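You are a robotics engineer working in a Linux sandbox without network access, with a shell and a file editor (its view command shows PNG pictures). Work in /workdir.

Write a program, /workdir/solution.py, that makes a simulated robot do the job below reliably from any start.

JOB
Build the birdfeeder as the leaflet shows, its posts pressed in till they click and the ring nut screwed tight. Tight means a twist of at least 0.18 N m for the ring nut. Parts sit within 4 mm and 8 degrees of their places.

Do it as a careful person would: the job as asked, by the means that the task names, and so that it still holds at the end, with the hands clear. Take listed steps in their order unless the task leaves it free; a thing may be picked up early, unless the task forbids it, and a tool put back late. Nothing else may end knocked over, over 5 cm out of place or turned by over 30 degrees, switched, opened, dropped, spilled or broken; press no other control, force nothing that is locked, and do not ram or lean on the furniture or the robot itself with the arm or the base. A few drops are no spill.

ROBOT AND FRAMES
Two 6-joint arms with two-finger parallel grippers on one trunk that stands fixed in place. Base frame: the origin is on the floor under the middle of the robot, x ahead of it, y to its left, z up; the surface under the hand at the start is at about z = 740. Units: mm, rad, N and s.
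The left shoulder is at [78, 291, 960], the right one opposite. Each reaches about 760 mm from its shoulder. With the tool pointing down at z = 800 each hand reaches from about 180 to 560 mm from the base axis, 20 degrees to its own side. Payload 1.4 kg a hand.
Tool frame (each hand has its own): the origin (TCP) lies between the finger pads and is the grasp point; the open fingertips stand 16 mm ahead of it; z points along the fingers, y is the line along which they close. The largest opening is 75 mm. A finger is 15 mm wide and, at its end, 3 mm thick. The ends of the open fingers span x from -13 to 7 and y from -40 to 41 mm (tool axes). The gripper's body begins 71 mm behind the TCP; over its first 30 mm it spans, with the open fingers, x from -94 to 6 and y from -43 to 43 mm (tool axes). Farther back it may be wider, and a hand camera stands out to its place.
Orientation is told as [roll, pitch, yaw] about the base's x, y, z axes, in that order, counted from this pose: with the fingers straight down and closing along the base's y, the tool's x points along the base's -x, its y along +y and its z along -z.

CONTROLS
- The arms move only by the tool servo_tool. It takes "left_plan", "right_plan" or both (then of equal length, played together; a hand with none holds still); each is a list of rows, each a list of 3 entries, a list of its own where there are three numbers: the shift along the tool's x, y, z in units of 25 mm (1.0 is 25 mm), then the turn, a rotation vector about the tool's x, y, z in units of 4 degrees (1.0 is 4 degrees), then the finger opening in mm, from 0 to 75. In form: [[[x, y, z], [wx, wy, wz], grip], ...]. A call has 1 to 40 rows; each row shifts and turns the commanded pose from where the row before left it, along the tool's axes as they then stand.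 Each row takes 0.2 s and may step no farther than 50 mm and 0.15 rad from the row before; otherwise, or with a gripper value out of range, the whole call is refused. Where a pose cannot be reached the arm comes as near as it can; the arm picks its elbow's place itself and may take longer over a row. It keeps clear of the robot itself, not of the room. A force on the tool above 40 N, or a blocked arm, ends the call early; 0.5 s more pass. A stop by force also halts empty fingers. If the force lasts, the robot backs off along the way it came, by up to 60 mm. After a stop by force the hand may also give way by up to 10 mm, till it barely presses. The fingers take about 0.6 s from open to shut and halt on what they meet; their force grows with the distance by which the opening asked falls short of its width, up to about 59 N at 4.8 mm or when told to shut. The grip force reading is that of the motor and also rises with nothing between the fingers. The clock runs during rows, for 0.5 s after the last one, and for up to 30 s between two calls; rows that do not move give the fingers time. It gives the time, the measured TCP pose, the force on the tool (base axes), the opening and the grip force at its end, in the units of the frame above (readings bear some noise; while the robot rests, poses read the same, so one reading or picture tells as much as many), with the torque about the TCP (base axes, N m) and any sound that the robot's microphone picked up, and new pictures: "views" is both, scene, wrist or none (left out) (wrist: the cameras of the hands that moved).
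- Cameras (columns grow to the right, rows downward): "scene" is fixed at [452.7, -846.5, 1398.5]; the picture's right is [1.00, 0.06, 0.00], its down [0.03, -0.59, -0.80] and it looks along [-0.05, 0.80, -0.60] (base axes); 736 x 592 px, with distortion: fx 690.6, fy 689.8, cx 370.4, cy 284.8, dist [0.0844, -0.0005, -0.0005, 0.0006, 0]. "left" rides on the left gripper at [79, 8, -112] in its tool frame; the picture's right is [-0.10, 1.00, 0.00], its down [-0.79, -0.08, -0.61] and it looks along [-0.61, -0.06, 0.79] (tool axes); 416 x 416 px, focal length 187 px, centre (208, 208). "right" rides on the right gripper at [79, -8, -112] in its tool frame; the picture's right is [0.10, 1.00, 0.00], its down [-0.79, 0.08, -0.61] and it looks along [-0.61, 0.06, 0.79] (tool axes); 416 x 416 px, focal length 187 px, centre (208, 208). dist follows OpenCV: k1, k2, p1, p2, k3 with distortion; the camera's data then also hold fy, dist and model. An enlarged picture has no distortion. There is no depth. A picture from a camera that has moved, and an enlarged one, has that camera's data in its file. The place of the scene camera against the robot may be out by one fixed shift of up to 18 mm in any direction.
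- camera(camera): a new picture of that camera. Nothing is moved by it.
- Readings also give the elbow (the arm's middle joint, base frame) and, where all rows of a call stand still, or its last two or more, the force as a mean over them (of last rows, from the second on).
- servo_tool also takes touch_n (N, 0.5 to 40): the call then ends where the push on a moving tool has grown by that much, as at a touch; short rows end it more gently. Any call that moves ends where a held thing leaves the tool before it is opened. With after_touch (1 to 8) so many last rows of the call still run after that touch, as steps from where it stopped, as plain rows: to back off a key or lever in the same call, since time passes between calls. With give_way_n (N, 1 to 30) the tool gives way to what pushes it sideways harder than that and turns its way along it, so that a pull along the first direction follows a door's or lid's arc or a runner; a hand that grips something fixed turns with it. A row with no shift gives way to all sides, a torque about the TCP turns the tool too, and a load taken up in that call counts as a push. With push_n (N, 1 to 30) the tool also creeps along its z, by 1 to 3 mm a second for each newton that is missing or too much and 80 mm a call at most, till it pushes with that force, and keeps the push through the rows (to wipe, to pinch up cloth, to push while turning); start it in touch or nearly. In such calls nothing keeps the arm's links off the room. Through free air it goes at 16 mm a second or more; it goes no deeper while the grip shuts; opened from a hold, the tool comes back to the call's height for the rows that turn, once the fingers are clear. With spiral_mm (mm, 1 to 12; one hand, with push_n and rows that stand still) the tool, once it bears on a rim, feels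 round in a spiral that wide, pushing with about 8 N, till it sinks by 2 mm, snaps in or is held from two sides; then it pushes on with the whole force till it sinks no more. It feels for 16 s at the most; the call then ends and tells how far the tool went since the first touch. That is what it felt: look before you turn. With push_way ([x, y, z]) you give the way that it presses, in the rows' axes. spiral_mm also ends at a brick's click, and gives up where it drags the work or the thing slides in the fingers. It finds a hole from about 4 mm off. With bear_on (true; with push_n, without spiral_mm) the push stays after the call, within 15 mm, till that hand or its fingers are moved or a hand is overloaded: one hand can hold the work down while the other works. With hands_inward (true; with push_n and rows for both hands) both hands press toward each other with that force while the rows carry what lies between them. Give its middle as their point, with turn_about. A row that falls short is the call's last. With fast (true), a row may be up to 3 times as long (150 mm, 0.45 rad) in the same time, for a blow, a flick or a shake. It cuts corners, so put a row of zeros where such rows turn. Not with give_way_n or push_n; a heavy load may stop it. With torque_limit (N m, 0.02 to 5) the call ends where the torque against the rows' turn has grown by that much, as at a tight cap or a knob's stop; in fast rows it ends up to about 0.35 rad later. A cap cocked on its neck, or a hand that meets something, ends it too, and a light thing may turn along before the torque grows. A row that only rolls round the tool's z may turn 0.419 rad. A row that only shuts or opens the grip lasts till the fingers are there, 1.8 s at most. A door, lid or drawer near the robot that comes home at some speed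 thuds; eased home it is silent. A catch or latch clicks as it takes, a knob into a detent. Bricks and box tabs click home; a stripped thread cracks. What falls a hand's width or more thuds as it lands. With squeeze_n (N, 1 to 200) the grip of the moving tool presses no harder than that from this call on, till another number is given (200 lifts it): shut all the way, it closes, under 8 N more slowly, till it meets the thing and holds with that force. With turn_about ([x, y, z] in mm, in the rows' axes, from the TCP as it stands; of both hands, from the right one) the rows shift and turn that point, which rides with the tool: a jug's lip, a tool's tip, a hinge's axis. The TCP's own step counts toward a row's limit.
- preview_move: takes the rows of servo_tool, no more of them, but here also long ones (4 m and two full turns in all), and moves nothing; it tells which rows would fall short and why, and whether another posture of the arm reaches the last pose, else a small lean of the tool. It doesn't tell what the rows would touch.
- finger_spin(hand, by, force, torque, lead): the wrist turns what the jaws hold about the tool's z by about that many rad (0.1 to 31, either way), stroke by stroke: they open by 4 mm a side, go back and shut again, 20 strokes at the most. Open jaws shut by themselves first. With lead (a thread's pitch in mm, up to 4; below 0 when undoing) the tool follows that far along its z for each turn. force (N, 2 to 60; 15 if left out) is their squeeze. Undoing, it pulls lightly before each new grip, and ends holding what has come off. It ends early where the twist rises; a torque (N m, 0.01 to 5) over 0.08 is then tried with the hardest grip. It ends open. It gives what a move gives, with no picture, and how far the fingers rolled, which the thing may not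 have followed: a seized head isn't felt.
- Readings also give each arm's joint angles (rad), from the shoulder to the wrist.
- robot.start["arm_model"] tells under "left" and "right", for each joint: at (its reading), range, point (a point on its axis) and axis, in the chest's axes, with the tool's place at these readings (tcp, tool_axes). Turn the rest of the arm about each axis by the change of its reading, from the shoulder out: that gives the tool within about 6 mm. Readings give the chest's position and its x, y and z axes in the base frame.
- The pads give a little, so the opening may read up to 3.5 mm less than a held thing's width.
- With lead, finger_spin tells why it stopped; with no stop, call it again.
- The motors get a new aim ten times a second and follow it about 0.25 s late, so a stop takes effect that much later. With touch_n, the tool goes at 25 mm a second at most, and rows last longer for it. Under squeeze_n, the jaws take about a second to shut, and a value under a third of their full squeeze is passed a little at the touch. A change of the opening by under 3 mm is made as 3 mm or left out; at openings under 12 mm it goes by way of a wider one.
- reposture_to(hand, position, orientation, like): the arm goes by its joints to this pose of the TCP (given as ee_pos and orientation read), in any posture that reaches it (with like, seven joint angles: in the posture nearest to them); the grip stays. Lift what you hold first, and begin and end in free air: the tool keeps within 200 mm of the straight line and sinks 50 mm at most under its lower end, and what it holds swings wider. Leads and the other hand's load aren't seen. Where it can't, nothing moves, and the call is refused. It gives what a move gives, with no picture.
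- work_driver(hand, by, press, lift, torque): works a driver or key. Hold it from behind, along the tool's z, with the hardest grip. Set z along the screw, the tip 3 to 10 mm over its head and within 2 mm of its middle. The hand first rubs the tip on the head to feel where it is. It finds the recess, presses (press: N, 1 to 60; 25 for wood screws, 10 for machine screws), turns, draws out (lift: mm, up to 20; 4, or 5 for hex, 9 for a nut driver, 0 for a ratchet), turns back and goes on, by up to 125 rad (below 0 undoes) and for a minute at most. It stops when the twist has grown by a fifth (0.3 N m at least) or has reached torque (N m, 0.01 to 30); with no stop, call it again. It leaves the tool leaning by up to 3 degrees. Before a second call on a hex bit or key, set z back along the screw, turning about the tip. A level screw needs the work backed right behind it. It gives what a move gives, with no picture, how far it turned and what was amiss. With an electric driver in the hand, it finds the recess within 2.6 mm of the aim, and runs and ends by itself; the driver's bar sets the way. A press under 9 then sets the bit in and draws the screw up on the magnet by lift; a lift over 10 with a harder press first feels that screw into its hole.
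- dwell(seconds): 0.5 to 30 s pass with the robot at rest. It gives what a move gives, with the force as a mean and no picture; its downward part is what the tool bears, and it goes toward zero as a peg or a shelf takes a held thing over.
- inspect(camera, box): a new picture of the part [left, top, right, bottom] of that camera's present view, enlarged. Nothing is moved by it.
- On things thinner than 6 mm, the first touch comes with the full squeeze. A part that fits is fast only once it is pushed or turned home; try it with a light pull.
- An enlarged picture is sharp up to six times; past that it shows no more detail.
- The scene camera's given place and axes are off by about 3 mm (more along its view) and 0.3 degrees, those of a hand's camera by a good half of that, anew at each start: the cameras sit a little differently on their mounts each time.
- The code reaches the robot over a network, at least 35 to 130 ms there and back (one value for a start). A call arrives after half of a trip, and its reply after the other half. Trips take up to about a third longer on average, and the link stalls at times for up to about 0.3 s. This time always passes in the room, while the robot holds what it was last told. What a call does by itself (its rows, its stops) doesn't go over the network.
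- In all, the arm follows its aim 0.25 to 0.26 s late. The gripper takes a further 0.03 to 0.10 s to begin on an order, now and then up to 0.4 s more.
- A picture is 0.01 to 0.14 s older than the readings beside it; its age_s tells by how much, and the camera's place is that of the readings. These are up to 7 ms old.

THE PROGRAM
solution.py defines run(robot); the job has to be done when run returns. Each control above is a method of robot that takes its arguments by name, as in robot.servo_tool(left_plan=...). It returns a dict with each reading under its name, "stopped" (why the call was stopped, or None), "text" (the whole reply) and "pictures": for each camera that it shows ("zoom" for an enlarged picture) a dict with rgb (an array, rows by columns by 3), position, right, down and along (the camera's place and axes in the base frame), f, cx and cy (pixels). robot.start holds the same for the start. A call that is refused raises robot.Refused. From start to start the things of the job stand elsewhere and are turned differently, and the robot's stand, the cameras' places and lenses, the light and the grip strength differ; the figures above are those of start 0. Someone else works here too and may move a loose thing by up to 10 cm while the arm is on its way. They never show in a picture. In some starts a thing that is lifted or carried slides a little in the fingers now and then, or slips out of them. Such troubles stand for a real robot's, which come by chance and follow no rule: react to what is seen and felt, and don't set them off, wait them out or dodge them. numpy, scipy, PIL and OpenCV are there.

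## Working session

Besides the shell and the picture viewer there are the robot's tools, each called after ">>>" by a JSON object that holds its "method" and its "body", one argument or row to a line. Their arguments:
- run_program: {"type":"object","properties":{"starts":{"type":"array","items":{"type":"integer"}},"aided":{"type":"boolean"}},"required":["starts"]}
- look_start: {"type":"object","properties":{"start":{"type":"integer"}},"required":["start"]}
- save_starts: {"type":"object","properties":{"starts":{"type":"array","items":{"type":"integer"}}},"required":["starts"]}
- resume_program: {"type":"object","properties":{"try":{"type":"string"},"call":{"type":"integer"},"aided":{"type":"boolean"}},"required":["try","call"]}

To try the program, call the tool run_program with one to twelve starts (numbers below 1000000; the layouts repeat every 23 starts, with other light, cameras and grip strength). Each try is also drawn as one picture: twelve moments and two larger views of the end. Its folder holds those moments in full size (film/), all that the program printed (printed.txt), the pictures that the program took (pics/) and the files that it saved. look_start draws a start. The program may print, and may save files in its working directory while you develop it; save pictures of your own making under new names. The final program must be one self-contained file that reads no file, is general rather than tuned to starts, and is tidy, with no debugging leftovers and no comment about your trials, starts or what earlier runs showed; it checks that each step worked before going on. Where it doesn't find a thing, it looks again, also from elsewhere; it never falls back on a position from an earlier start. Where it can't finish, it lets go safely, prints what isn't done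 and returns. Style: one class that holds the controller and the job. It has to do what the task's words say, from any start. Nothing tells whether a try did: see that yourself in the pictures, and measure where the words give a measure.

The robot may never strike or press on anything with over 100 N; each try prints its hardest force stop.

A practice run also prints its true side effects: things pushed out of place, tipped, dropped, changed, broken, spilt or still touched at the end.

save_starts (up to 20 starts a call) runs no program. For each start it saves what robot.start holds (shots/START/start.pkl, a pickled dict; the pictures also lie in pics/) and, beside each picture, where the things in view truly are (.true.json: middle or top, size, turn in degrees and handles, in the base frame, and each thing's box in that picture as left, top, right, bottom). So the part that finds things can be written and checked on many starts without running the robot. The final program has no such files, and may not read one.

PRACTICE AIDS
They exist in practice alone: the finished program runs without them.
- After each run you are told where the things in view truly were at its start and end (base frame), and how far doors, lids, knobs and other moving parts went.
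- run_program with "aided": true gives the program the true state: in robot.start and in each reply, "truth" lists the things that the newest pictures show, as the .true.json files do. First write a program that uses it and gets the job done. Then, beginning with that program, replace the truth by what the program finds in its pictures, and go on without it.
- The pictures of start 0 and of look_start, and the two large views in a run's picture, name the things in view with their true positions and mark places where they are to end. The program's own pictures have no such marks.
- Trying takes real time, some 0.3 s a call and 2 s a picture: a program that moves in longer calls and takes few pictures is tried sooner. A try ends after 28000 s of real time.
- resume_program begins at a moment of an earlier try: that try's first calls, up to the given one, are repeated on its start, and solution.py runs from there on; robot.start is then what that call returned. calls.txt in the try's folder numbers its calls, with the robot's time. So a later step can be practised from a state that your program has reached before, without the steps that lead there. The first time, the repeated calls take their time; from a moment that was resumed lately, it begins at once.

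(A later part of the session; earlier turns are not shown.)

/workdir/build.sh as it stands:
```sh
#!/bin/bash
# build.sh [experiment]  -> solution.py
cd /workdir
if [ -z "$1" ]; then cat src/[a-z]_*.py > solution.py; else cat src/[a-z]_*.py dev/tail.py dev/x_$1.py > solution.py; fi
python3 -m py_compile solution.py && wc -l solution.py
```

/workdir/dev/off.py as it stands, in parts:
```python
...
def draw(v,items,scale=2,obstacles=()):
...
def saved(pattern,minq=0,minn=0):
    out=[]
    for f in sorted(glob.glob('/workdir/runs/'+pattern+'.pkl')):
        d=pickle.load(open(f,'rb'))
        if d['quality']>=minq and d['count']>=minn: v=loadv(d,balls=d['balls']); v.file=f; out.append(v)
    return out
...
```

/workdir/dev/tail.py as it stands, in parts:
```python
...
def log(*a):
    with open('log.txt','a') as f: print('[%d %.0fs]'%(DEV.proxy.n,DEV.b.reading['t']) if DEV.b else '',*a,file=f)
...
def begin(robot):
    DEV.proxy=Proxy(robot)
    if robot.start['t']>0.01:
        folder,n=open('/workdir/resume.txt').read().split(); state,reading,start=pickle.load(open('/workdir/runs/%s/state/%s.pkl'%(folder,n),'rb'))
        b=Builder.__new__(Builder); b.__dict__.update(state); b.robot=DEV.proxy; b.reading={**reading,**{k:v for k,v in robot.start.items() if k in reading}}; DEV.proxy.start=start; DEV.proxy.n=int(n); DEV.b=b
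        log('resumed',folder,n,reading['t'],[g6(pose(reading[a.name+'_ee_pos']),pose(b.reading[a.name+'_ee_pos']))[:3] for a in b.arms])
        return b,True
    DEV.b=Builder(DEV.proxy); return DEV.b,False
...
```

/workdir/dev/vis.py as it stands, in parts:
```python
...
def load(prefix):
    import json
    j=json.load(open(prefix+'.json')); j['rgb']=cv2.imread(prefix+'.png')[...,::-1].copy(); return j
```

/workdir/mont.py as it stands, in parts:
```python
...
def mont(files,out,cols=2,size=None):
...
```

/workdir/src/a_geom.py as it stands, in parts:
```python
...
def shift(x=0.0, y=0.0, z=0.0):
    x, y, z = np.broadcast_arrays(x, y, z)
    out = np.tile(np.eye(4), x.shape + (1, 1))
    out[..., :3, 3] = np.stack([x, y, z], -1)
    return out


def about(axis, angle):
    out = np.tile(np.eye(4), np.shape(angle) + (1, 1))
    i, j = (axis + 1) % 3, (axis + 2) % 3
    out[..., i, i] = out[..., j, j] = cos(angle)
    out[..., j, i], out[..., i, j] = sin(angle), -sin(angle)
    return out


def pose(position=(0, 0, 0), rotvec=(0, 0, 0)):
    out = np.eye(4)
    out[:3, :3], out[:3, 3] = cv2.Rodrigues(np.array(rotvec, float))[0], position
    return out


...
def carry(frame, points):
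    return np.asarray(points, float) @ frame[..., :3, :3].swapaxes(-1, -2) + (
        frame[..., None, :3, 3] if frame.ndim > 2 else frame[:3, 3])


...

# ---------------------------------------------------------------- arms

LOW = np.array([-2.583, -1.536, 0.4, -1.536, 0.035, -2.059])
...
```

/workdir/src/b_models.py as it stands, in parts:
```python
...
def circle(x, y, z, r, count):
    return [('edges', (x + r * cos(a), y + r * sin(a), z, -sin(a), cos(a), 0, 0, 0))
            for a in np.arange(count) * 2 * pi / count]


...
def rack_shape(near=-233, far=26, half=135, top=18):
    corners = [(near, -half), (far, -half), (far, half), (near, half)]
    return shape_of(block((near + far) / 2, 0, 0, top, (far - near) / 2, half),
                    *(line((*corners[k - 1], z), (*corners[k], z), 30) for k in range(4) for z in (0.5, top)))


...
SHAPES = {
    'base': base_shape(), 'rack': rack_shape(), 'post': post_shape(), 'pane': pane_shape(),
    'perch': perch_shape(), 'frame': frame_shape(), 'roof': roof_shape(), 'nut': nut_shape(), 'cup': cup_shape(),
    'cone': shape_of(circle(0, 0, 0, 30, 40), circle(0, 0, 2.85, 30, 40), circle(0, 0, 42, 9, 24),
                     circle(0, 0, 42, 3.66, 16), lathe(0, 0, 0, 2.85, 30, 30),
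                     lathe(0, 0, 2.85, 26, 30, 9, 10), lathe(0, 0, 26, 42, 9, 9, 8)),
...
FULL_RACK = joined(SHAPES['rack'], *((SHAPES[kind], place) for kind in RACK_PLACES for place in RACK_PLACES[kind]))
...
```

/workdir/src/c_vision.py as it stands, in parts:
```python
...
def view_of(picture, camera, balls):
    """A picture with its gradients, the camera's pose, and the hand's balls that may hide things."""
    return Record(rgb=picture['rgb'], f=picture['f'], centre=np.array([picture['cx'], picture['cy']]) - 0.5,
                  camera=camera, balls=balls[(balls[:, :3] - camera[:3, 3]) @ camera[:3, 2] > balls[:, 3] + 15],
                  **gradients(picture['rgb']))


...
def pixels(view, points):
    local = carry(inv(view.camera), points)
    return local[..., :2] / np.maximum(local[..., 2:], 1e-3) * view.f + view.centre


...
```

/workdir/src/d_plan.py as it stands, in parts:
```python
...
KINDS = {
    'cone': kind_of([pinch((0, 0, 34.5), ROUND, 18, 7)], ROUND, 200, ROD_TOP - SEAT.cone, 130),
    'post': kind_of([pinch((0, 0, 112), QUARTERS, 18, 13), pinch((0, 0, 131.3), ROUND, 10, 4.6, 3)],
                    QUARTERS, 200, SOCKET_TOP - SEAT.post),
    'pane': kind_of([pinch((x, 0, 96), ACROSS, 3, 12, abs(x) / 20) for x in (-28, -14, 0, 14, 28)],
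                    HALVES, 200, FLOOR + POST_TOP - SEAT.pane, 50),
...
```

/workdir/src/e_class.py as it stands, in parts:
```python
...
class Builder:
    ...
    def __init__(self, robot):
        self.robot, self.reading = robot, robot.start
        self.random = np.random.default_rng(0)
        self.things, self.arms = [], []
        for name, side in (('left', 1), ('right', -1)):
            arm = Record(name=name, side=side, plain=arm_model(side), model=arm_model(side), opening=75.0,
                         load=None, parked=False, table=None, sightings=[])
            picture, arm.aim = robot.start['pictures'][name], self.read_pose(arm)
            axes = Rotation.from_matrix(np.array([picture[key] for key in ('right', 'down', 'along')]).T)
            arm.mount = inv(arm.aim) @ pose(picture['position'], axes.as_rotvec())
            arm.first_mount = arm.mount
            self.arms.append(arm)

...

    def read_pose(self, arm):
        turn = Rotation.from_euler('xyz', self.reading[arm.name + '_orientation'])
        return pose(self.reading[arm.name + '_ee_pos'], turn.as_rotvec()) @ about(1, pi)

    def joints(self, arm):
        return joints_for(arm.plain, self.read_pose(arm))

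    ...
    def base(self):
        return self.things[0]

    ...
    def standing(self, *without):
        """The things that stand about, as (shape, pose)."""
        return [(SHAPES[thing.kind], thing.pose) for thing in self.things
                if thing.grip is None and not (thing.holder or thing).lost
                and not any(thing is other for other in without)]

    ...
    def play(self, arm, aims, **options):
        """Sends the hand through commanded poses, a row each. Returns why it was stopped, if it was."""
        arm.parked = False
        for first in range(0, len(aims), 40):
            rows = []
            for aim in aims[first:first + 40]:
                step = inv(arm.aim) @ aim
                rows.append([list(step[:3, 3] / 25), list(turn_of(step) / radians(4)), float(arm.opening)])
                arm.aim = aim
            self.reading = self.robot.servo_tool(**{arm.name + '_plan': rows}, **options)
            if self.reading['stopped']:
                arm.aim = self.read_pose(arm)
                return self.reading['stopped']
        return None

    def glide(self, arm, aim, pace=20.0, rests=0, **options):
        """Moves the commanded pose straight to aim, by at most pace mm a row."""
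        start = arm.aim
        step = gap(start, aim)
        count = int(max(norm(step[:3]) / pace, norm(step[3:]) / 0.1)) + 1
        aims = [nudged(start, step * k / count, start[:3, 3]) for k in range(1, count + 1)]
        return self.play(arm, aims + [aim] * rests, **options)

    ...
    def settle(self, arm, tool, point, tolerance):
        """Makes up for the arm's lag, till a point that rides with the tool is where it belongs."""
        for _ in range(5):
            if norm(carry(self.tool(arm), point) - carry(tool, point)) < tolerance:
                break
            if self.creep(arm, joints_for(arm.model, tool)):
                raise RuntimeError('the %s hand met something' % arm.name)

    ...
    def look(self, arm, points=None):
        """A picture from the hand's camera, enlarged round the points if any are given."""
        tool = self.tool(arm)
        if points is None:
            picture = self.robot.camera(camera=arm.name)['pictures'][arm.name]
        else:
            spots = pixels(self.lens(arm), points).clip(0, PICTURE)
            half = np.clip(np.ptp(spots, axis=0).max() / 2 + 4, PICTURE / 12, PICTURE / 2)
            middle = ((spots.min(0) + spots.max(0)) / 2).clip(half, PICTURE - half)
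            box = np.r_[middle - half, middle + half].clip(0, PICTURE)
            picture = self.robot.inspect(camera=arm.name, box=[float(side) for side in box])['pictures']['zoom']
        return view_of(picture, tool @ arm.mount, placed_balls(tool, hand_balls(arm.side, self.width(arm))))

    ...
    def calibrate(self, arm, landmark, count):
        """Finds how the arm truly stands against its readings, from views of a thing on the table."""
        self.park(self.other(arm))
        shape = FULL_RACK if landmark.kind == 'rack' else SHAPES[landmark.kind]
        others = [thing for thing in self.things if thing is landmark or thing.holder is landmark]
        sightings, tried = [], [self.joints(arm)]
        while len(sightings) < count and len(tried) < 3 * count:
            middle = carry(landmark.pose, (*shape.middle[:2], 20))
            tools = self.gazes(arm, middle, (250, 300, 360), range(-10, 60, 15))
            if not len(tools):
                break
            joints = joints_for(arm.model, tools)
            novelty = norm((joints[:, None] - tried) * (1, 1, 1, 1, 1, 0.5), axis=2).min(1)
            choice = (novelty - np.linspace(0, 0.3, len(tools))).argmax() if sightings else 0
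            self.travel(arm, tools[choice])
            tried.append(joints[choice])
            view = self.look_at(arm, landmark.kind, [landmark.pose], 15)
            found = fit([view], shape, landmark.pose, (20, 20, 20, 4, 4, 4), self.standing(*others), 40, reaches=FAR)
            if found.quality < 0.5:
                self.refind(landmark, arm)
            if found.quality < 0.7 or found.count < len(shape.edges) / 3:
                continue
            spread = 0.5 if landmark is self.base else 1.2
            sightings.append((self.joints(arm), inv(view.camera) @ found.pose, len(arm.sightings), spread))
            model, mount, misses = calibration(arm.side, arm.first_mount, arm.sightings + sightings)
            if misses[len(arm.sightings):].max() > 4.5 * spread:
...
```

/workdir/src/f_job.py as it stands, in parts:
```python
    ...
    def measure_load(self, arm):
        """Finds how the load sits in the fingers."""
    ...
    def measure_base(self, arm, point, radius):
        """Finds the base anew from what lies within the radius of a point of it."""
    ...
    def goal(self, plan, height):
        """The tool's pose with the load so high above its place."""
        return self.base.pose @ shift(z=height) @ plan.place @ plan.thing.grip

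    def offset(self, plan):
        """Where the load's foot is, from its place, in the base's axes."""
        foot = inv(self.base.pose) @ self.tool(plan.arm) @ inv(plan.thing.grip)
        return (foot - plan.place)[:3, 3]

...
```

View /tmp/m.png

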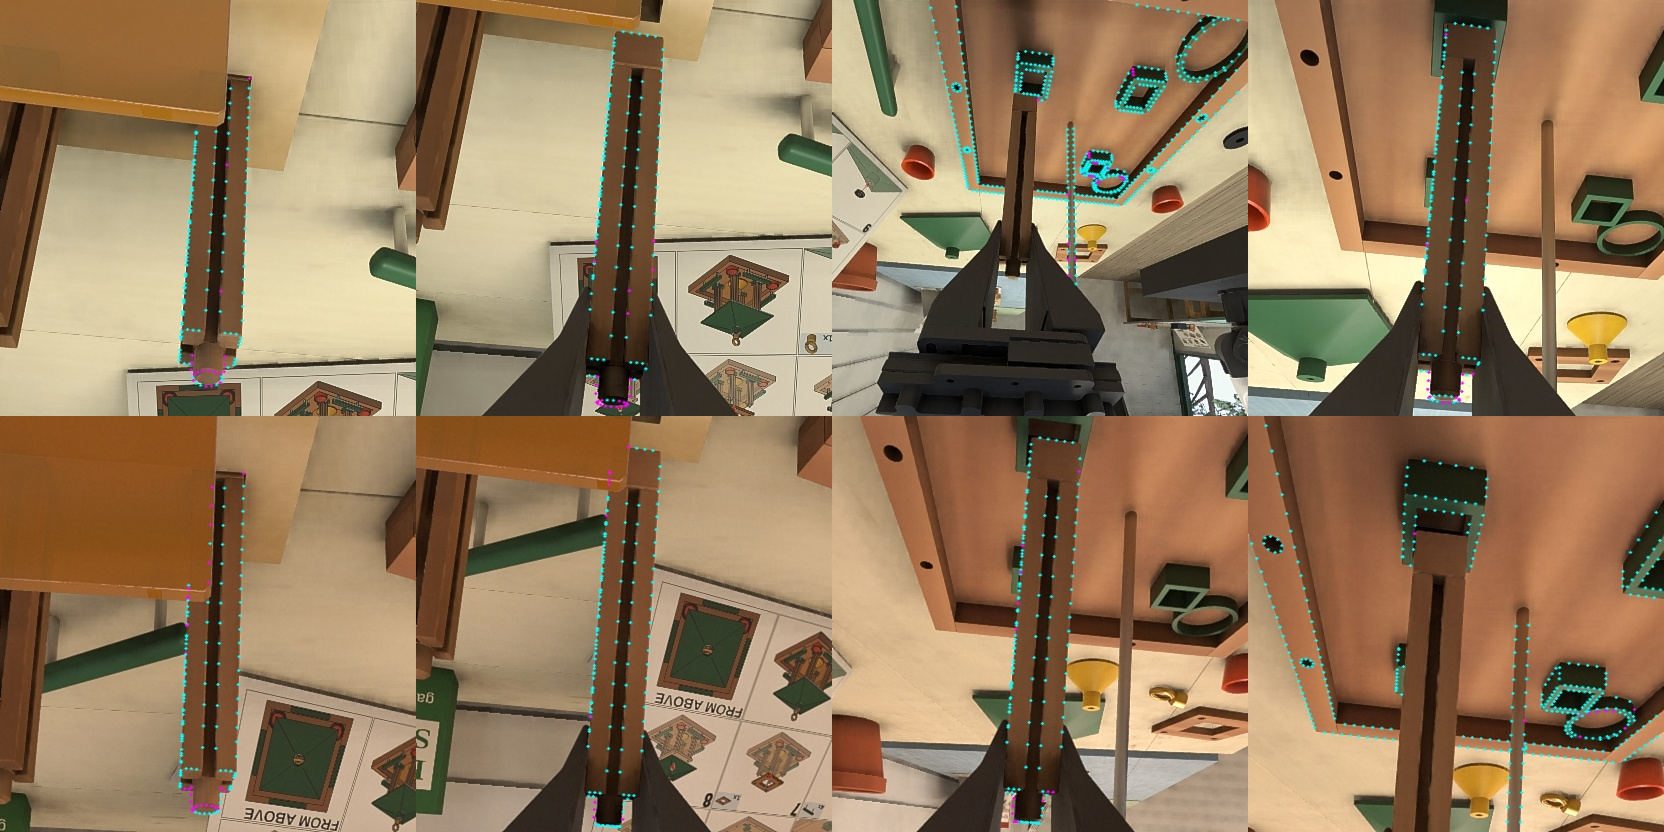

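```bash
cd /workdir && python3 - <<'E'
s=open('src/e_class.py').read()
s=s.replace('''            picture, arm.aim = robot.start['pictures'][name], self.read_pose(arm)
            axes = Rotation.from_matrix(np.array([picture[key] for key in ('right', 'down', 'along')]).T)
            arm.mount = inv(arm.aim) @ pose(picture['position'], axes.as_rotvec())
            arm.first_mount = arm.mount
''','''            arm.aim = arm.read = read_pose(robot.start, name)
            arm.mount = arm.first_mount = arm.told_mount = inv(arm.read) @ camera_pose(robot.start['pictures'][name])
''')
a=s.index('    def read_pose'); b=s.index('    def joints')
s=s[:a]+'''    def note(self, reply):
        self.reading = reply
        for arm in self.arms:
            arm.read = read_pose(reply, arm.name)

'''+s[b:]
s=s.replace("self.read_pose(arm)","arm.read").replace("self.reading = self.robot.servo_tool(**{arm.name + '_plan': rows}, **options)","self.note(self.robot.servo_tool(**{arm.name + '_plan': rows}, **options))")
s=s.replace('''        tool = self.tool(arm)
        if points is None:''','''        if points is None:''').replace('''        return view_of(picture, tool''','''        arm.read = camera_pose(picture) @ inv(arm.told_mount)
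        tool = self.tool(arm)
        return view_of(picture, tool''')
s=s.replace("        shape = FULL_RACK if landmark.kind == 'rack' else SHAPES[landmark.kind]\n        others = [thing for thing in self.things if thing is landmark or thing.holder is landmark]\n","        shape = SHAPES[landmark.kind]\n").replace("self.standing(*others), 40","self.standing(landmark), 40").replace("if sightings else 0","if len(tried) > 1 else 0")
open('src/e_class.py','w').write(s)
s=open('src/a_geom.py').read()
s=s.replace('''# ---------------------------------------------------------------- arms
''','''def read_pose(reply, hand):
    turn = Rotation.from_euler('xyz', reply[hand + '_orientation'])
    return pose(reply[hand + '_ee_pos'], turn.as_rotvec()) @ about(1, pi)


def camera_pose(picture):
    axes = Rotation.from_matrix(np.array([picture[key] for key in ('right', 'down', 'along')]).T)
    return pose(picture['position'], axes.as_rotvec())


# ---------------------------------------------------------------- arms
''')
open('src/a_geom.py','w').write(s)
s=open('src/b_models.py').read()
s=s.replace('''(far - near) / 2, half),
''','''(far - near) / 2, half),
                    *(circle(x, y, top, 3.3, 6) for x in (-211, -161) for y in (-105, -35, 35, 105)),
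''')
open('src/b_models.py','w').write(s)
E
cat > /tmp/f17.py <<'E'
exec(open('/workdir/dev/off.py').read())
V=saved('015_start*/v/*measure_load_post')
print(pickle.load(open('/workdir/runs/015_start0/moves.pkl','rb'))[-1]['r'].keys())
import cv2
im=[]
for v in (V[0],V[4]):
    for z in (8,128):
        c=pixels(v,carry(v.pose,(0,0,z))).astype(int); im.append(cv2.resize(cv2.getRectSubPix(draw(v,[],1),(100,100),(int(c[0]),int(c[1]))),None,fx=4,fy=4,interpolation=cv2.INTER_CUBIC))
mont(im,'/tmp/m.png',4)
E
python3 /tmp/f17.py
cat > dev/x_ins.py <<'E'
def run(robot):
    b,resumed=begin(robot)
    for a in b.arms:
        if not hasattr(a,'read'): a.read=read_pose(b.reading,a.name); a.told_mount=inv(read_pose(b.robot.start,a.name))@camera_pose(b.robot.start['pictures'][a.name])
    try:
        p=b.p; arm=p.arm; entry=KINDS['post'].entry; foot=inv(p.thing.grip)[:3,3]; mouth=p.place[:3,3]
        def st(tag): log(tag,b.offset(p),b.reading[arm.name+'_contact_force'],b.reading.get(arm.name+'_mean force'),'lag',(arm.aim-arm.read)[:3,3])
        for off in ((0,0),(1.2,0),(0,1.2),(-2,0),(0,-2),(3,0)):
            b.measure_base(arm,mouth,50)
            b.settle(arm,b.base.pose@shift(*off)@inv(b.base.pose)@b.goal(p,entry+3),foot,0.4); b.measure_base(arm,mouth,50); st('above %s'%(off,))
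            for k in range(3):
                b.glide(arm,shift(z=-3.5)@arm.aim,1.2); st(' down')
            b.measure_base(arm,mouth,50); st(' seen')
            b.glide(arm,shift(z=12)@arm.aim,3)
        b.settle(arm,b.goal(p,entry+3),foot,0.4)
        for k in range(12):
            b.glide(arm,shift(z=-3.5)@arm.aim,1.2,2); st(' press')
        b.measure_load(arm); b.measure_base(arm,mouth,50); st('seen')
    except Exception: log(traceback.format_exc()); print('EXC')
E
./build.sh ins; echo 015_start0 140 > resume.txt
```

```text
dict_keys(['stopped', 't', 'left_ee_pos', 'left_orientation', 'left_contact_force', 'left_torque', 'left_width', 'left_finger_force', 'left_joint angles', 'left_elbow', 'right_ee_pos', 'right_orientation', 'right_contact_force', 'right_torque', 'right_width', 'right_finger_force', 'right_joint angles', 'right_elbow', "right joints allow a turn about the tool's z of", 'chest position', 'chest axes'])
1439 solution.py
```

>>> {"method": "resume_program", "body": {
  "try": "015_start0",
  "call": 140
}}

```text
start 0: the program ran to its end; ended at 296 s after 82 calls; force stops 0; side effects: birds post is still touched; picture: runs/016_start0/film.png
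truly, at the start (base frame, mm): birdfeeder base middle [435.0, 100.0, 851.0], turned -90.0 degrees; seed cone middle [310.0, 356.0, 761.0], turned 91.0 degrees; amber pane middle [468.0, -137.0, 798.0], turned -91.0 degrees; bird perch middle [251.0, -178.0, 761.0], turned -146.0 degrees; amber pane middle [467.0, -261.0, 798.0], turned -91.0 degrees; bird perch middle [589.0, 35.0, 761.0], turned -104.0 degrees; amber pane middle [416.0, -137.0, 798.0], turned -91.0 degrees; bird perch middle [252.0, 0.0, 761.0], turned -43.0 degrees; amber pane middle [415.0, -261.0, 798.0], turned -91.0 degrees; bird perch middle [654.0, -365.0, 761.0], turned -112.0 degrees; jelly cup middle [609.0, 178.0, 753.0], turned 144.0 degrees; jelly cup middle [259.0, 202.0, 753.0], turned -123.0 degrees; top frame middle [291.0, 491.0, 746.0], turned -169.0 degrees; birdfeeder roof middle [606.0, 424.0, 773.0], turned -77.0 degrees; roof washer middle [252.0, 98.0, 742.0], turned 177.0 degrees; corner post middle [526.0, -95.0, 812.0], turned -91.0 degrees
truly, at the end (base frame, mm): birdfeeder base middle [435.0, 100.0, 851.0], turned -90.0 degrees; seed cone middle [310.0, 356.0, 761.0], turned 91.0 degrees; amber pane middle [468.0, -137.0, 798.0], turned -91.0 degrees; bird perch middle [251.0, -178.0, 761.0], turned -146.0 degrees; amber pane middle [467.0, -261.0, 798.0], turned -91.0 degrees; bird perch middle [589.0, 35.0, 761.0], turned -104.0 degrees; amber pane middle [416.0, -137.0, 798.0], turned -91.0 degrees; bird perch middle [252.0, 0.0, 761.0], turned -43.0 degrees; amber pane middle [415.0, -261.0, 798.0], turned -91.0 degrees; bird perch middle [654.0, -365.0, 761.0], turned -112.0 degrees; jelly cup middle [609.0, 178.0, 753.0], turned 144.0 degrees; jelly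 cup middle [259.0, 202.0, 753.0], turned -123.0 degrees; top frame middle [291.0, 491.0, 746.0], turned -169.0 degrees; birdfeeder roof middle [606.0, 424.0, 773.0], turned -77.0 degrees; roof washer middle [252.0, 98.0, 742.0], turned 177.0 degrees; corner post middle [479.0, 73.0, 825.0], turned 2.0 degrees
```

View /tmp/m.png

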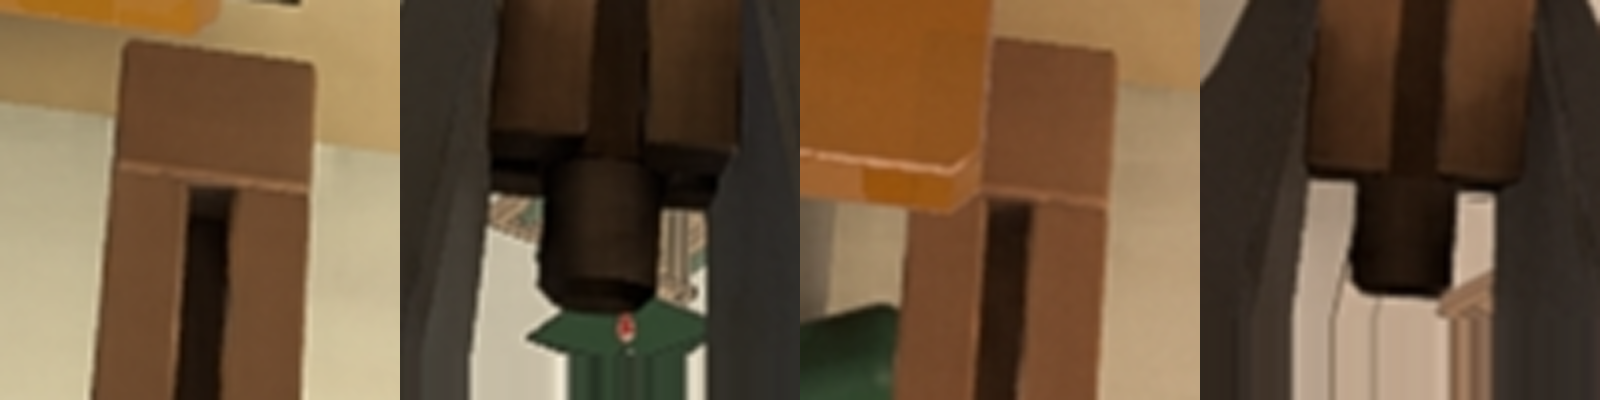

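```bash
cd /workdir; ls; ls runs | tail -8; grep -E ' down| press|above|seen|reply|sound' runs/016_start0/log.txt | cut -c1-220 | head -120
```

```text
__pycache__
build.sh
dev
mont.py
pics
resume.txt
runs
shots
solution.py
src
start0
012_start0
012_start1
013_start0
013_start1
014_start0
015_start0
015_start1
016_start0
[142 207s] above (0, 0) [-0.16  0.48 17.19] [-5.7, -2.6, -0.3] None lag [0.62 1.26 0.68]
[143 208s]  down [-0.26  0.83 15.4 ] [1.7, 0.5, 1.3] None lag [ 0.19  1.25 -1.02]
[144 210s]  down [ 0.5  -0.18 10.89] [5.1, 2.9, -0.1] None lag [ 1.09  1.75 -0.02]
[145 211s]  down [0.53 0.24 7.59] [3.7, 2.1, -0.4] None lag [ 0.69  1.75 -0.22]
[146 211s]  seen [ 1.05 -0.25  7.47] [3.7, 2.1, -0.4] None lag [ 1.29  1.72 -0.16]
[154 220s] above (1.2, 0) [ 0.64  2.38 18.74] [-7.5, -4.5, -1.9] None lag [ 0.7   0.32 -2.23]
[155 221s]  down [ 0.72  1.12 16.14] [0.7, 0.7, 1.1] None lag [ 1.44  0.28 -3.15]
[156 222s]  down [ 0.25  0.24 10.55] [1.3, 1.8, 0.9] None lag [ 2.24 -0.02 -1.05]
[157 224s]  down [0.18 0.35 6.85] [2.3, 1.0, 0.1] None lag [ 2.14 -0.12 -0.85]
[158 224s]  seen [1.07 0.24 6.88] [2.3, 1.0, 0.1] None lag [ 2.81 -0.28 -0.74]
[166 232s] above (0, 1.2) [ 0.79  2.96 17.  ] [0.2, -1.4, 1.9] None lag [ 0.86  1.23 -2.01]
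[167 233s]  down [ 0.95  3.01 14.51] [-4.7, -4.8, 2.1] None lag [ 0.6   1.34 -3.03]
[168 234s]  down [ 0.84  2.72 14.13] [3.0, 1.7, 8.9] None lag [ 0.9   1.44 -6.13]
[169 236s]  down [ 0.63  2.63 13.54] [2.4, 0.0, 11.4] None lag [ 1.    1.44 -9.03]
[170 236s]  seen [ 1.03  2.31 15.24] [2.4, 0.0, 11.4] None lag [ 1.55  1.67 -8.76]
[178 244s] above (-2, 0) [-2.3  -0.87 16.39] [3.9, 1.6, -1.0] None lag [1.96 0.88 0.13]
[179 246s]  down [-2.21 -0.73 14.17] [-6.1, -3.3, -1.2] None lag [ 1.65  0.97 -1.14]
[180 247s]  down [-2.33 -0.45 13.8 ] [5.9, 1.8, 8.1] None lag [ 1.75  1.27 -4.24]
[181 248s]  down [-2.87 -1.37 12.91] [-2.2, -2.3, 8.1] None lag [ 2.05  0.97 -6.84]
[182 248s]  seen [-2.03 -1.26 15.13] [-2.2, -2.3, 8.1] None lag [ 2.89  1.12 -6.85]
[190 257s] above (0, -2) [ 1.04 -3.3  15.31] [5.0, 3.9, 0.7] None lag [2.18 1.48 1.63]
[191 258s]  down [ 0.5  -2.8  14.52] [4.7, 2.5, 4.1] None lag [ 1.98  1.22 -1.06]
[192 259s]  down [ 0.1  -3.39 13.92] [3.0, 1.1, 6.7] None lag [ 2.38  0.82 -3.96]
[193 260s]  down [-0.13 -4.15 13.04] [1.9, 0.8, 11.2] None lag [ 2.98  0.92 -6.56]
[194 260s]  seen [ 0.95 -3.15 15.34] [1.9, 0.8, 11.2] None lag [ 3.2   1.44 -6.58]
[198 264s] above (3, 0) [ 1.06 -2.31 16.78] [-8.9, -3.9, -1.3] None lag [ 1.46 -0.4  -0.44]
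[199 266s]  down [ 1.54 -2.73 15.11] [1.5, 1.1, 4.9] None lag [ 1.59  0.19 -2.27]
[200 267s]  down [ 0.67 -3.79 14.65] [3.7, 2.1, 8.5] None lag [ 2.29 -0.11 -5.27]
[201 268s]  down [ 0.21 -4.34 13.59] [-5.2, -3.4, 8.9] None lag [ 2.59 -0.01 -7.67]
[202 268s]  seen [ 1.78 -3.13 15.34] [-5.2, -3.4, 8.9] None lag [ 3.24  0.41 -7.66]
[209 278s]  press [ 1.4  -1.54 15.67] [1.1, -1.1, 12.4] [2.24, -0.43, 12.12] lag [ 5.37  5.29 -5.21]
[210 280s]  press [-3.06 -1.1  14.79] [2.0, 0.4, 13.4] [1.89, -0.86, 14.29] lag [ 5.17  2.49 -7.71]
[211 281s]  press [-5.09 -0.85 14.29] [0.4, -1.7, 15.2] [0.11, -1.64, 15.91] lag [  4.77   1.69 -10.61]
[212 283s]  press [-10.33   0.06  13.35] [-0.7, -2.1, 15.0] [-0.91, -2.09, 15.7] lag [  4.17  -1.91 -13.01]
[213 284s]  press [-13.     0.29  12.42] [-2.9, -2.9, 16.0] [-2.51, -2.93, 16.5] lag [  3.97  -3.81 -15.51]
[214 286s]  press [-21.37   0.64  10.98] [-0.1, -1.4, 17.4] [-0.35, -0.6, 17.34] lag [  3.67  -9.21 -17.21]
[215 288s]  press [-24.9    1.04  10.22] [-0.3, -0.8, 18.1] [0.14, 0.09, 17.94] lag [  3.47 -11.11 -19.71]
[216 289s]  press [-29.09   1.75   8.93] [-0.2, -1.5, 18.3] [-0.93, -0.1, 18.73] lag [  2.97 -14.01 -21.71]
[217 291s]  press [-31.06   2.19   8.06] [-4.4, -2.0, 19.0] [-4.14, -1.34, 18.55] lag [  2.37 -15.21 -24.21]
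[218 293s]  press [-35.39   2.17   6.93] [-4.3, 0.0, 19.1] [-3.79, -1.04, 19.28] lag [  2.37 -18.01 -26.31]
[219 294s]  press [-40.43   1.95   5.45] [-3.9, 0.5, 20.4] [-3.46, 0.84, 20.2] lag [  2.57 -21.31 -28.01]
[220 296s]  press [-45.16   1.6    4.11] [-5.3, 0.9, 20.0] [-3.17, 2.01, 20.93] lag [  2.87 -24.31 -29.81]
[222 296s] seen [-42.    -1.37   6.48] [-5.3, 0.9, 20.0] [-3.17, 2.01, 20.93] lag [  3.04 -24.21 -29.83]
```

```bash
cd /workdir; wc -l src/* dev/*; cat src/a_geom.py; cat dev/x_ins.py
```

```text
   177 src/a_geom.py
   249 src/b_models.py
   289 src/c_vision.py
   176 src/d_plan.py
   333 src/e_class.py
   107 src/f_job.py
    17 dev/k0.py
    42 dev/kin.py
    77 dev/lib0.py
    87 dev/models.py
    95 dev/off.py
    89 dev/tail.py
   152 dev/vis.py
    29 dev/x_collect.py
    13 dev/x_hyst.py
    19 dev/x_ins.py
     7 dev/x_post.py
     7 dev/x_survey.py
  1965 total
"""Builds the birdfeeder with two soft arms, guided by the cameras on the hands.

Poses are 4 x 4 matrices (or stacks of them) in mm. A part's own frame has its origin in the
middle of its foot and its z pointing up, as the part stands in the finished feeder.
"""
from itertools import product
from types import SimpleNamespace as Record

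import cv2
import numpy as np
from numpy import cos, pi, radians, sin
from numpy.linalg import inv, norm
from scipy.ndimage import binary_fill_holes
from scipy.optimize import least_squares
from scipy.sparse.csgraph import dijkstra
from scipy.spatial.transform import Rotation

TABLE = 740.0


# ---------------------------------------------------------------- poses

def shift(x=0.0, y=0.0, z=0.0):
    x, y, z = np.broadcast_arrays(x, y, z)
    out = np.tile(np.eye(4), x.shape + (1, 1))
    out[..., :3, 3] = np.stack([x, y, z], -1)
    return out


def about(axis, angle):
    out = np.tile(np.eye(4), np.shape(angle) + (1, 1))
    i, j = (axis + 1) % 3, (axis + 2) % 3
    out[..., i, i] = out[..., j, j] = cos(angle)
    out[..., j, i], out[..., i, j] = sin(angle), -sin(angle)
    return out


def pose(position=(0, 0, 0), rotvec=(0, 0, 0)):
    out = np.eye(4)
    out[:3, :3], out[:3, 3] = cv2.Rodrigues(np.array(rotvec, float))[0], position
    return out


def turn_of(frame):
    return Rotation.from_matrix(frame[..., :3, :3]).as_rotvec()


def carry(frame, points):
    return np.asarray(points, float) @ frame[..., :3, :3].swapaxes(-1, -2) + (
        frame[..., None, :3, 3] if frame.ndim > 2 else frame[:3, 3])


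def nudged(frame, step, pivot):
    """The frame shifted by step[:3] and turned about the pivot by step[3:], in the outer axes."""
    return pose(pivot + step[:3], step[3:]) @ shift(*-pivot) @ frame


def gap(start, end):
    """The step that nudges one frame, about its origin, onto the other."""
    return np.r_[end[:3, 3] - start[:3, 3], turn_of(end @ inv(start))]


def yaw_of(frame):
    return np.arctan2(frame[1, 0], frame[0, 0])


def unit(vectors):
    return vectors / np.maximum(norm(vectors, axis=-1, keepdims=True), 1e-9)


def pointing(yaw, tilt):
    """The tool with its fingers swung up from straight down by tilt, toward the heading yaw."""
    return about(2, yaw) @ about(1, pi - tilt)


def read_pose(reply, hand):
    turn = Rotation.from_euler('xyz', reply[hand + '_orientation'])
    return pose(reply[hand + '_ee_pos'], turn.as_rotvec()) @ about(1, pi)


def camera_pose(picture):
    axes = Rotation.from_matrix(np.array([picture[key] for key in ('right', 'down', 'along')]).T)
    return pose(picture['position'], axes.as_rotvec())


# ---------------------------------------------------------------- arms

LOW = np.array([-2.583, -1.536, 0.4, -1.536, 0.035, -2.059])
HIGH = np.array([3.019, 2.059, 3.054, 1.536, 3.107, 2.059])
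WRIST = np.array([-44, 0, -166.3])
UPPER_ARM, FOREARM, FOREARM_ANGLE = 264, np.hypot(245, 60), np.arctan2(60, 245)
LEVERS = np.array([650, 650, 480, 280, 210, 150])


def arm_model(side, values=np.zeros(14)):
    """An arm's errors: how far its root is shifted and leans, its joints' offsets, and their sag."""
    root = shift(60, 300 * side, 960) @ pose(values[:3], (*radians(values[3:5]), 0))
    return Record(side=side, root=root, offsets=radians(values[5:11]), sag=radians(values[11:14]))


def bending(model, joints):
    """How far the joints truly stand from their readings."""
    upper, fore, hand = np.moveaxis(np.cumsum(joints[..., 1:4], -1), -1, 0)
    at_wrist = 1.7 * sin(hand) - 0.4 * cos(hand)
    at_elbow = at_wrist + 4.4 * sin(fore) - 1.1 * cos(fore)
    out = np.zeros_like(joints) + model.offsets
    out[..., 1:4] += model.sag * np.stack([at_elbow + 7.9 * sin(upper), at_elbow, at_wrist], -1)
    return out


def links(model, joints):
    """Frames of the upper arm, forearm, wrist and tool for these joint readings."""
    side, q = model.side, np.moveaxis(joints + bending(model, joints), -1, 0)
    upper = model.root @ about(2, -side * q[0]) @ shift(20) @ about(1, q[1])
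    fore = upper @ shift(z=UPPER_ARM) @ about(1, q[2] - pi / 2)
    wrist = fore @ shift(245, 0, 60) @ about(1, q[3] - pi / 2)
    tool = (wrist @ shift(z=-74) @ about(0, side * (q[4] - pi / 2)) @ about(2, side * q[5])
            @ about(1, pi) @ shift(*-WRIST))
    return upper, fore, wrist, tool


def joints_for(model, tool):
    """Joint readings for tool poses; the elbow comes out straight where they are too far off."""
    side, tool = model.side, inv(model.root) @ tool
    x, y, z = np.moveaxis((tool @ shift(*WRIST))[..., :3, 3], -1, 0)
    heading = np.arctan2(y, x)
    m = about(2, -heading) @ tool @ about(1, pi)
    pitch = np.arctan2(m[..., 0, 2], m[..., 2, 2])
    out, up = np.hypot(x, y) - 20 + 74 * sin(pitch), z + 74 * cos(pitch)
    bend = np.arccos(np.clip((out ** 2 + up ** 2 - UPPER_ARM ** 2 - FOREARM ** 2)
                             / (2 * UPPER_ARM * FOREARM), -1, 1))
    shoulder = np.arctan2(out, up) - np.arctan2(FOREARM * sin(bend), UPPER_ARM + FOREARM * cos(bend))
    elbow = bend + FOREARM_ANGLE
    true = np.stack([-side * heading, shoulder, elbow, pitch + pi - shoulder - elbow,
                     pi / 2 - side * np.arcsin(np.clip(m[..., 1, 2], -1, 1)),
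                     side * np.arctan2(m[..., 1, 0], m[..., 1, 1])], -1)
    return true - bending(model, true - bending(model, true))


def leeway(joints):
    return np.minimum(joints - LOW, HIGH - joints).min(-1)


def balls_along(start, end, radius, pitch):
    """Rows of x, y, z and radius."""
    count = int(np.ceil(norm(np.subtract(end, start)) / pitch)) + 1
    return np.c_[np.linspace(start, end, count), np.full(count, radius)]


FINGER = np.vstack([
    balls_along((back + r, r, z), (7 - r, r, z), r, max(5, 1.5 * r))
    for z, back, r in ((14.5, -7, 1.5), (10, -11, 2), (4, -16, 2.7), (-3, -22, 3.4), (-11, -29, 4.3),
                       (-20, -37, 6), (-31, -48, 8.5), (-44, -66, 11), (-55, -94, 12))])
PALM = np.vstack([balls_along((-85, y, -74), (-5, y, -74), 14, 16) for y in (-34, -17, 0, 17, 34)]
                 + [balls_along((-44, 0, -105), (-44, 0, -165), 33, 20),
                    balls_along((-80, 0, -100), (-80, 0, -100), 20, 20),
                    balls_along((-10, 0, -122), (70, 0, -122), 11, 10)])
ARM = (balls_along((0, 0, 110), (0, 0, 264), 55, 50),
       np.vstack([balls_along((0, 0, 0), (60, 0, 60), 58, 45), balls_along((100, 0, 60), (245, 0, 60), 46, 36)]),
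       np.vstack([balls_along((45, 0, -74), (75, 0, -74), 48, 30), balls_along((0, 0, 0), (30, 0, -35), 44, 30)]))


def hand_balls(side, opening):
    finger = FINGER + (0, opening / 2, 0, 0)
    return np.vstack([finger, finger * (1, -1, 1, 1), PALM, [(86, 8 * side, -121, 21)]])


def placed_balls(frames, balls):
    radii = np.broadcast_to(balls[:, 3:], frames.shape[:-2] + (len(balls), 1))
    return np.concatenate([carry(frames, balls[:, :3]), radii], -1)


def arm_balls(model, joints, tool_balls):
    return np.concatenate([placed_balls(frames, balls) for frames, balls
                           in zip(links(model, joints), ARM + (tool_balls,))], -2)


def run(robot):
    b,resumed=begin(robot)
    for a in b.arms:
        if not hasattr(a,'read'): a.read=read_pose(b.reading,a.name); a.told_mount=inv(read_pose(b.robot.start,a.name))@camera_pose(b.robot.start['pictures'][a.name])
    try:
        p=b.p; arm=p.arm; entry=KINDS['post'].entry; foot=inv(p.thing.grip)[:3,3]; mouth=p.place[:3,3]
        def st(tag): log(tag,b.offset(p),b.reading[arm.name+'_contact_force'],b.reading.get(arm.name+'_mean force'),'lag',(arm.aim-arm.read)[:3,3])
        for off in ((0,0),(1.2,0),(0,1.2),(-2,0),(0,-2),(3,0)):
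            b.measure_base(arm,mouth,50)
            b.settle(arm,b.base.pose@shift(*off)@inv(b.base.pose)@b.goal(p,entry+3),foot,0.4); b.measure_base(arm,mouth,50); st('above %s'%(off,))
            for k in range(3):
                b.glide(arm,shift(z=-3.5)@arm.aim,1.2); st(' down')
            b.measure_base(arm,mouth,50); st(' seen')
            b.glide(arm,shift(z=12)@arm.aim,3)
        b.settle(arm,b.goal(p,entry+3),foot,0.4)
        for k in range(12):
            b.glide(arm,shift(z=-3.5)@arm.aim,1.2,2); st(' press')
        b.measure_load(arm); b.measure_base(arm,mouth,50); st('seen')
    except Exception: log(traceback.format_exc()); print('EXC')
```

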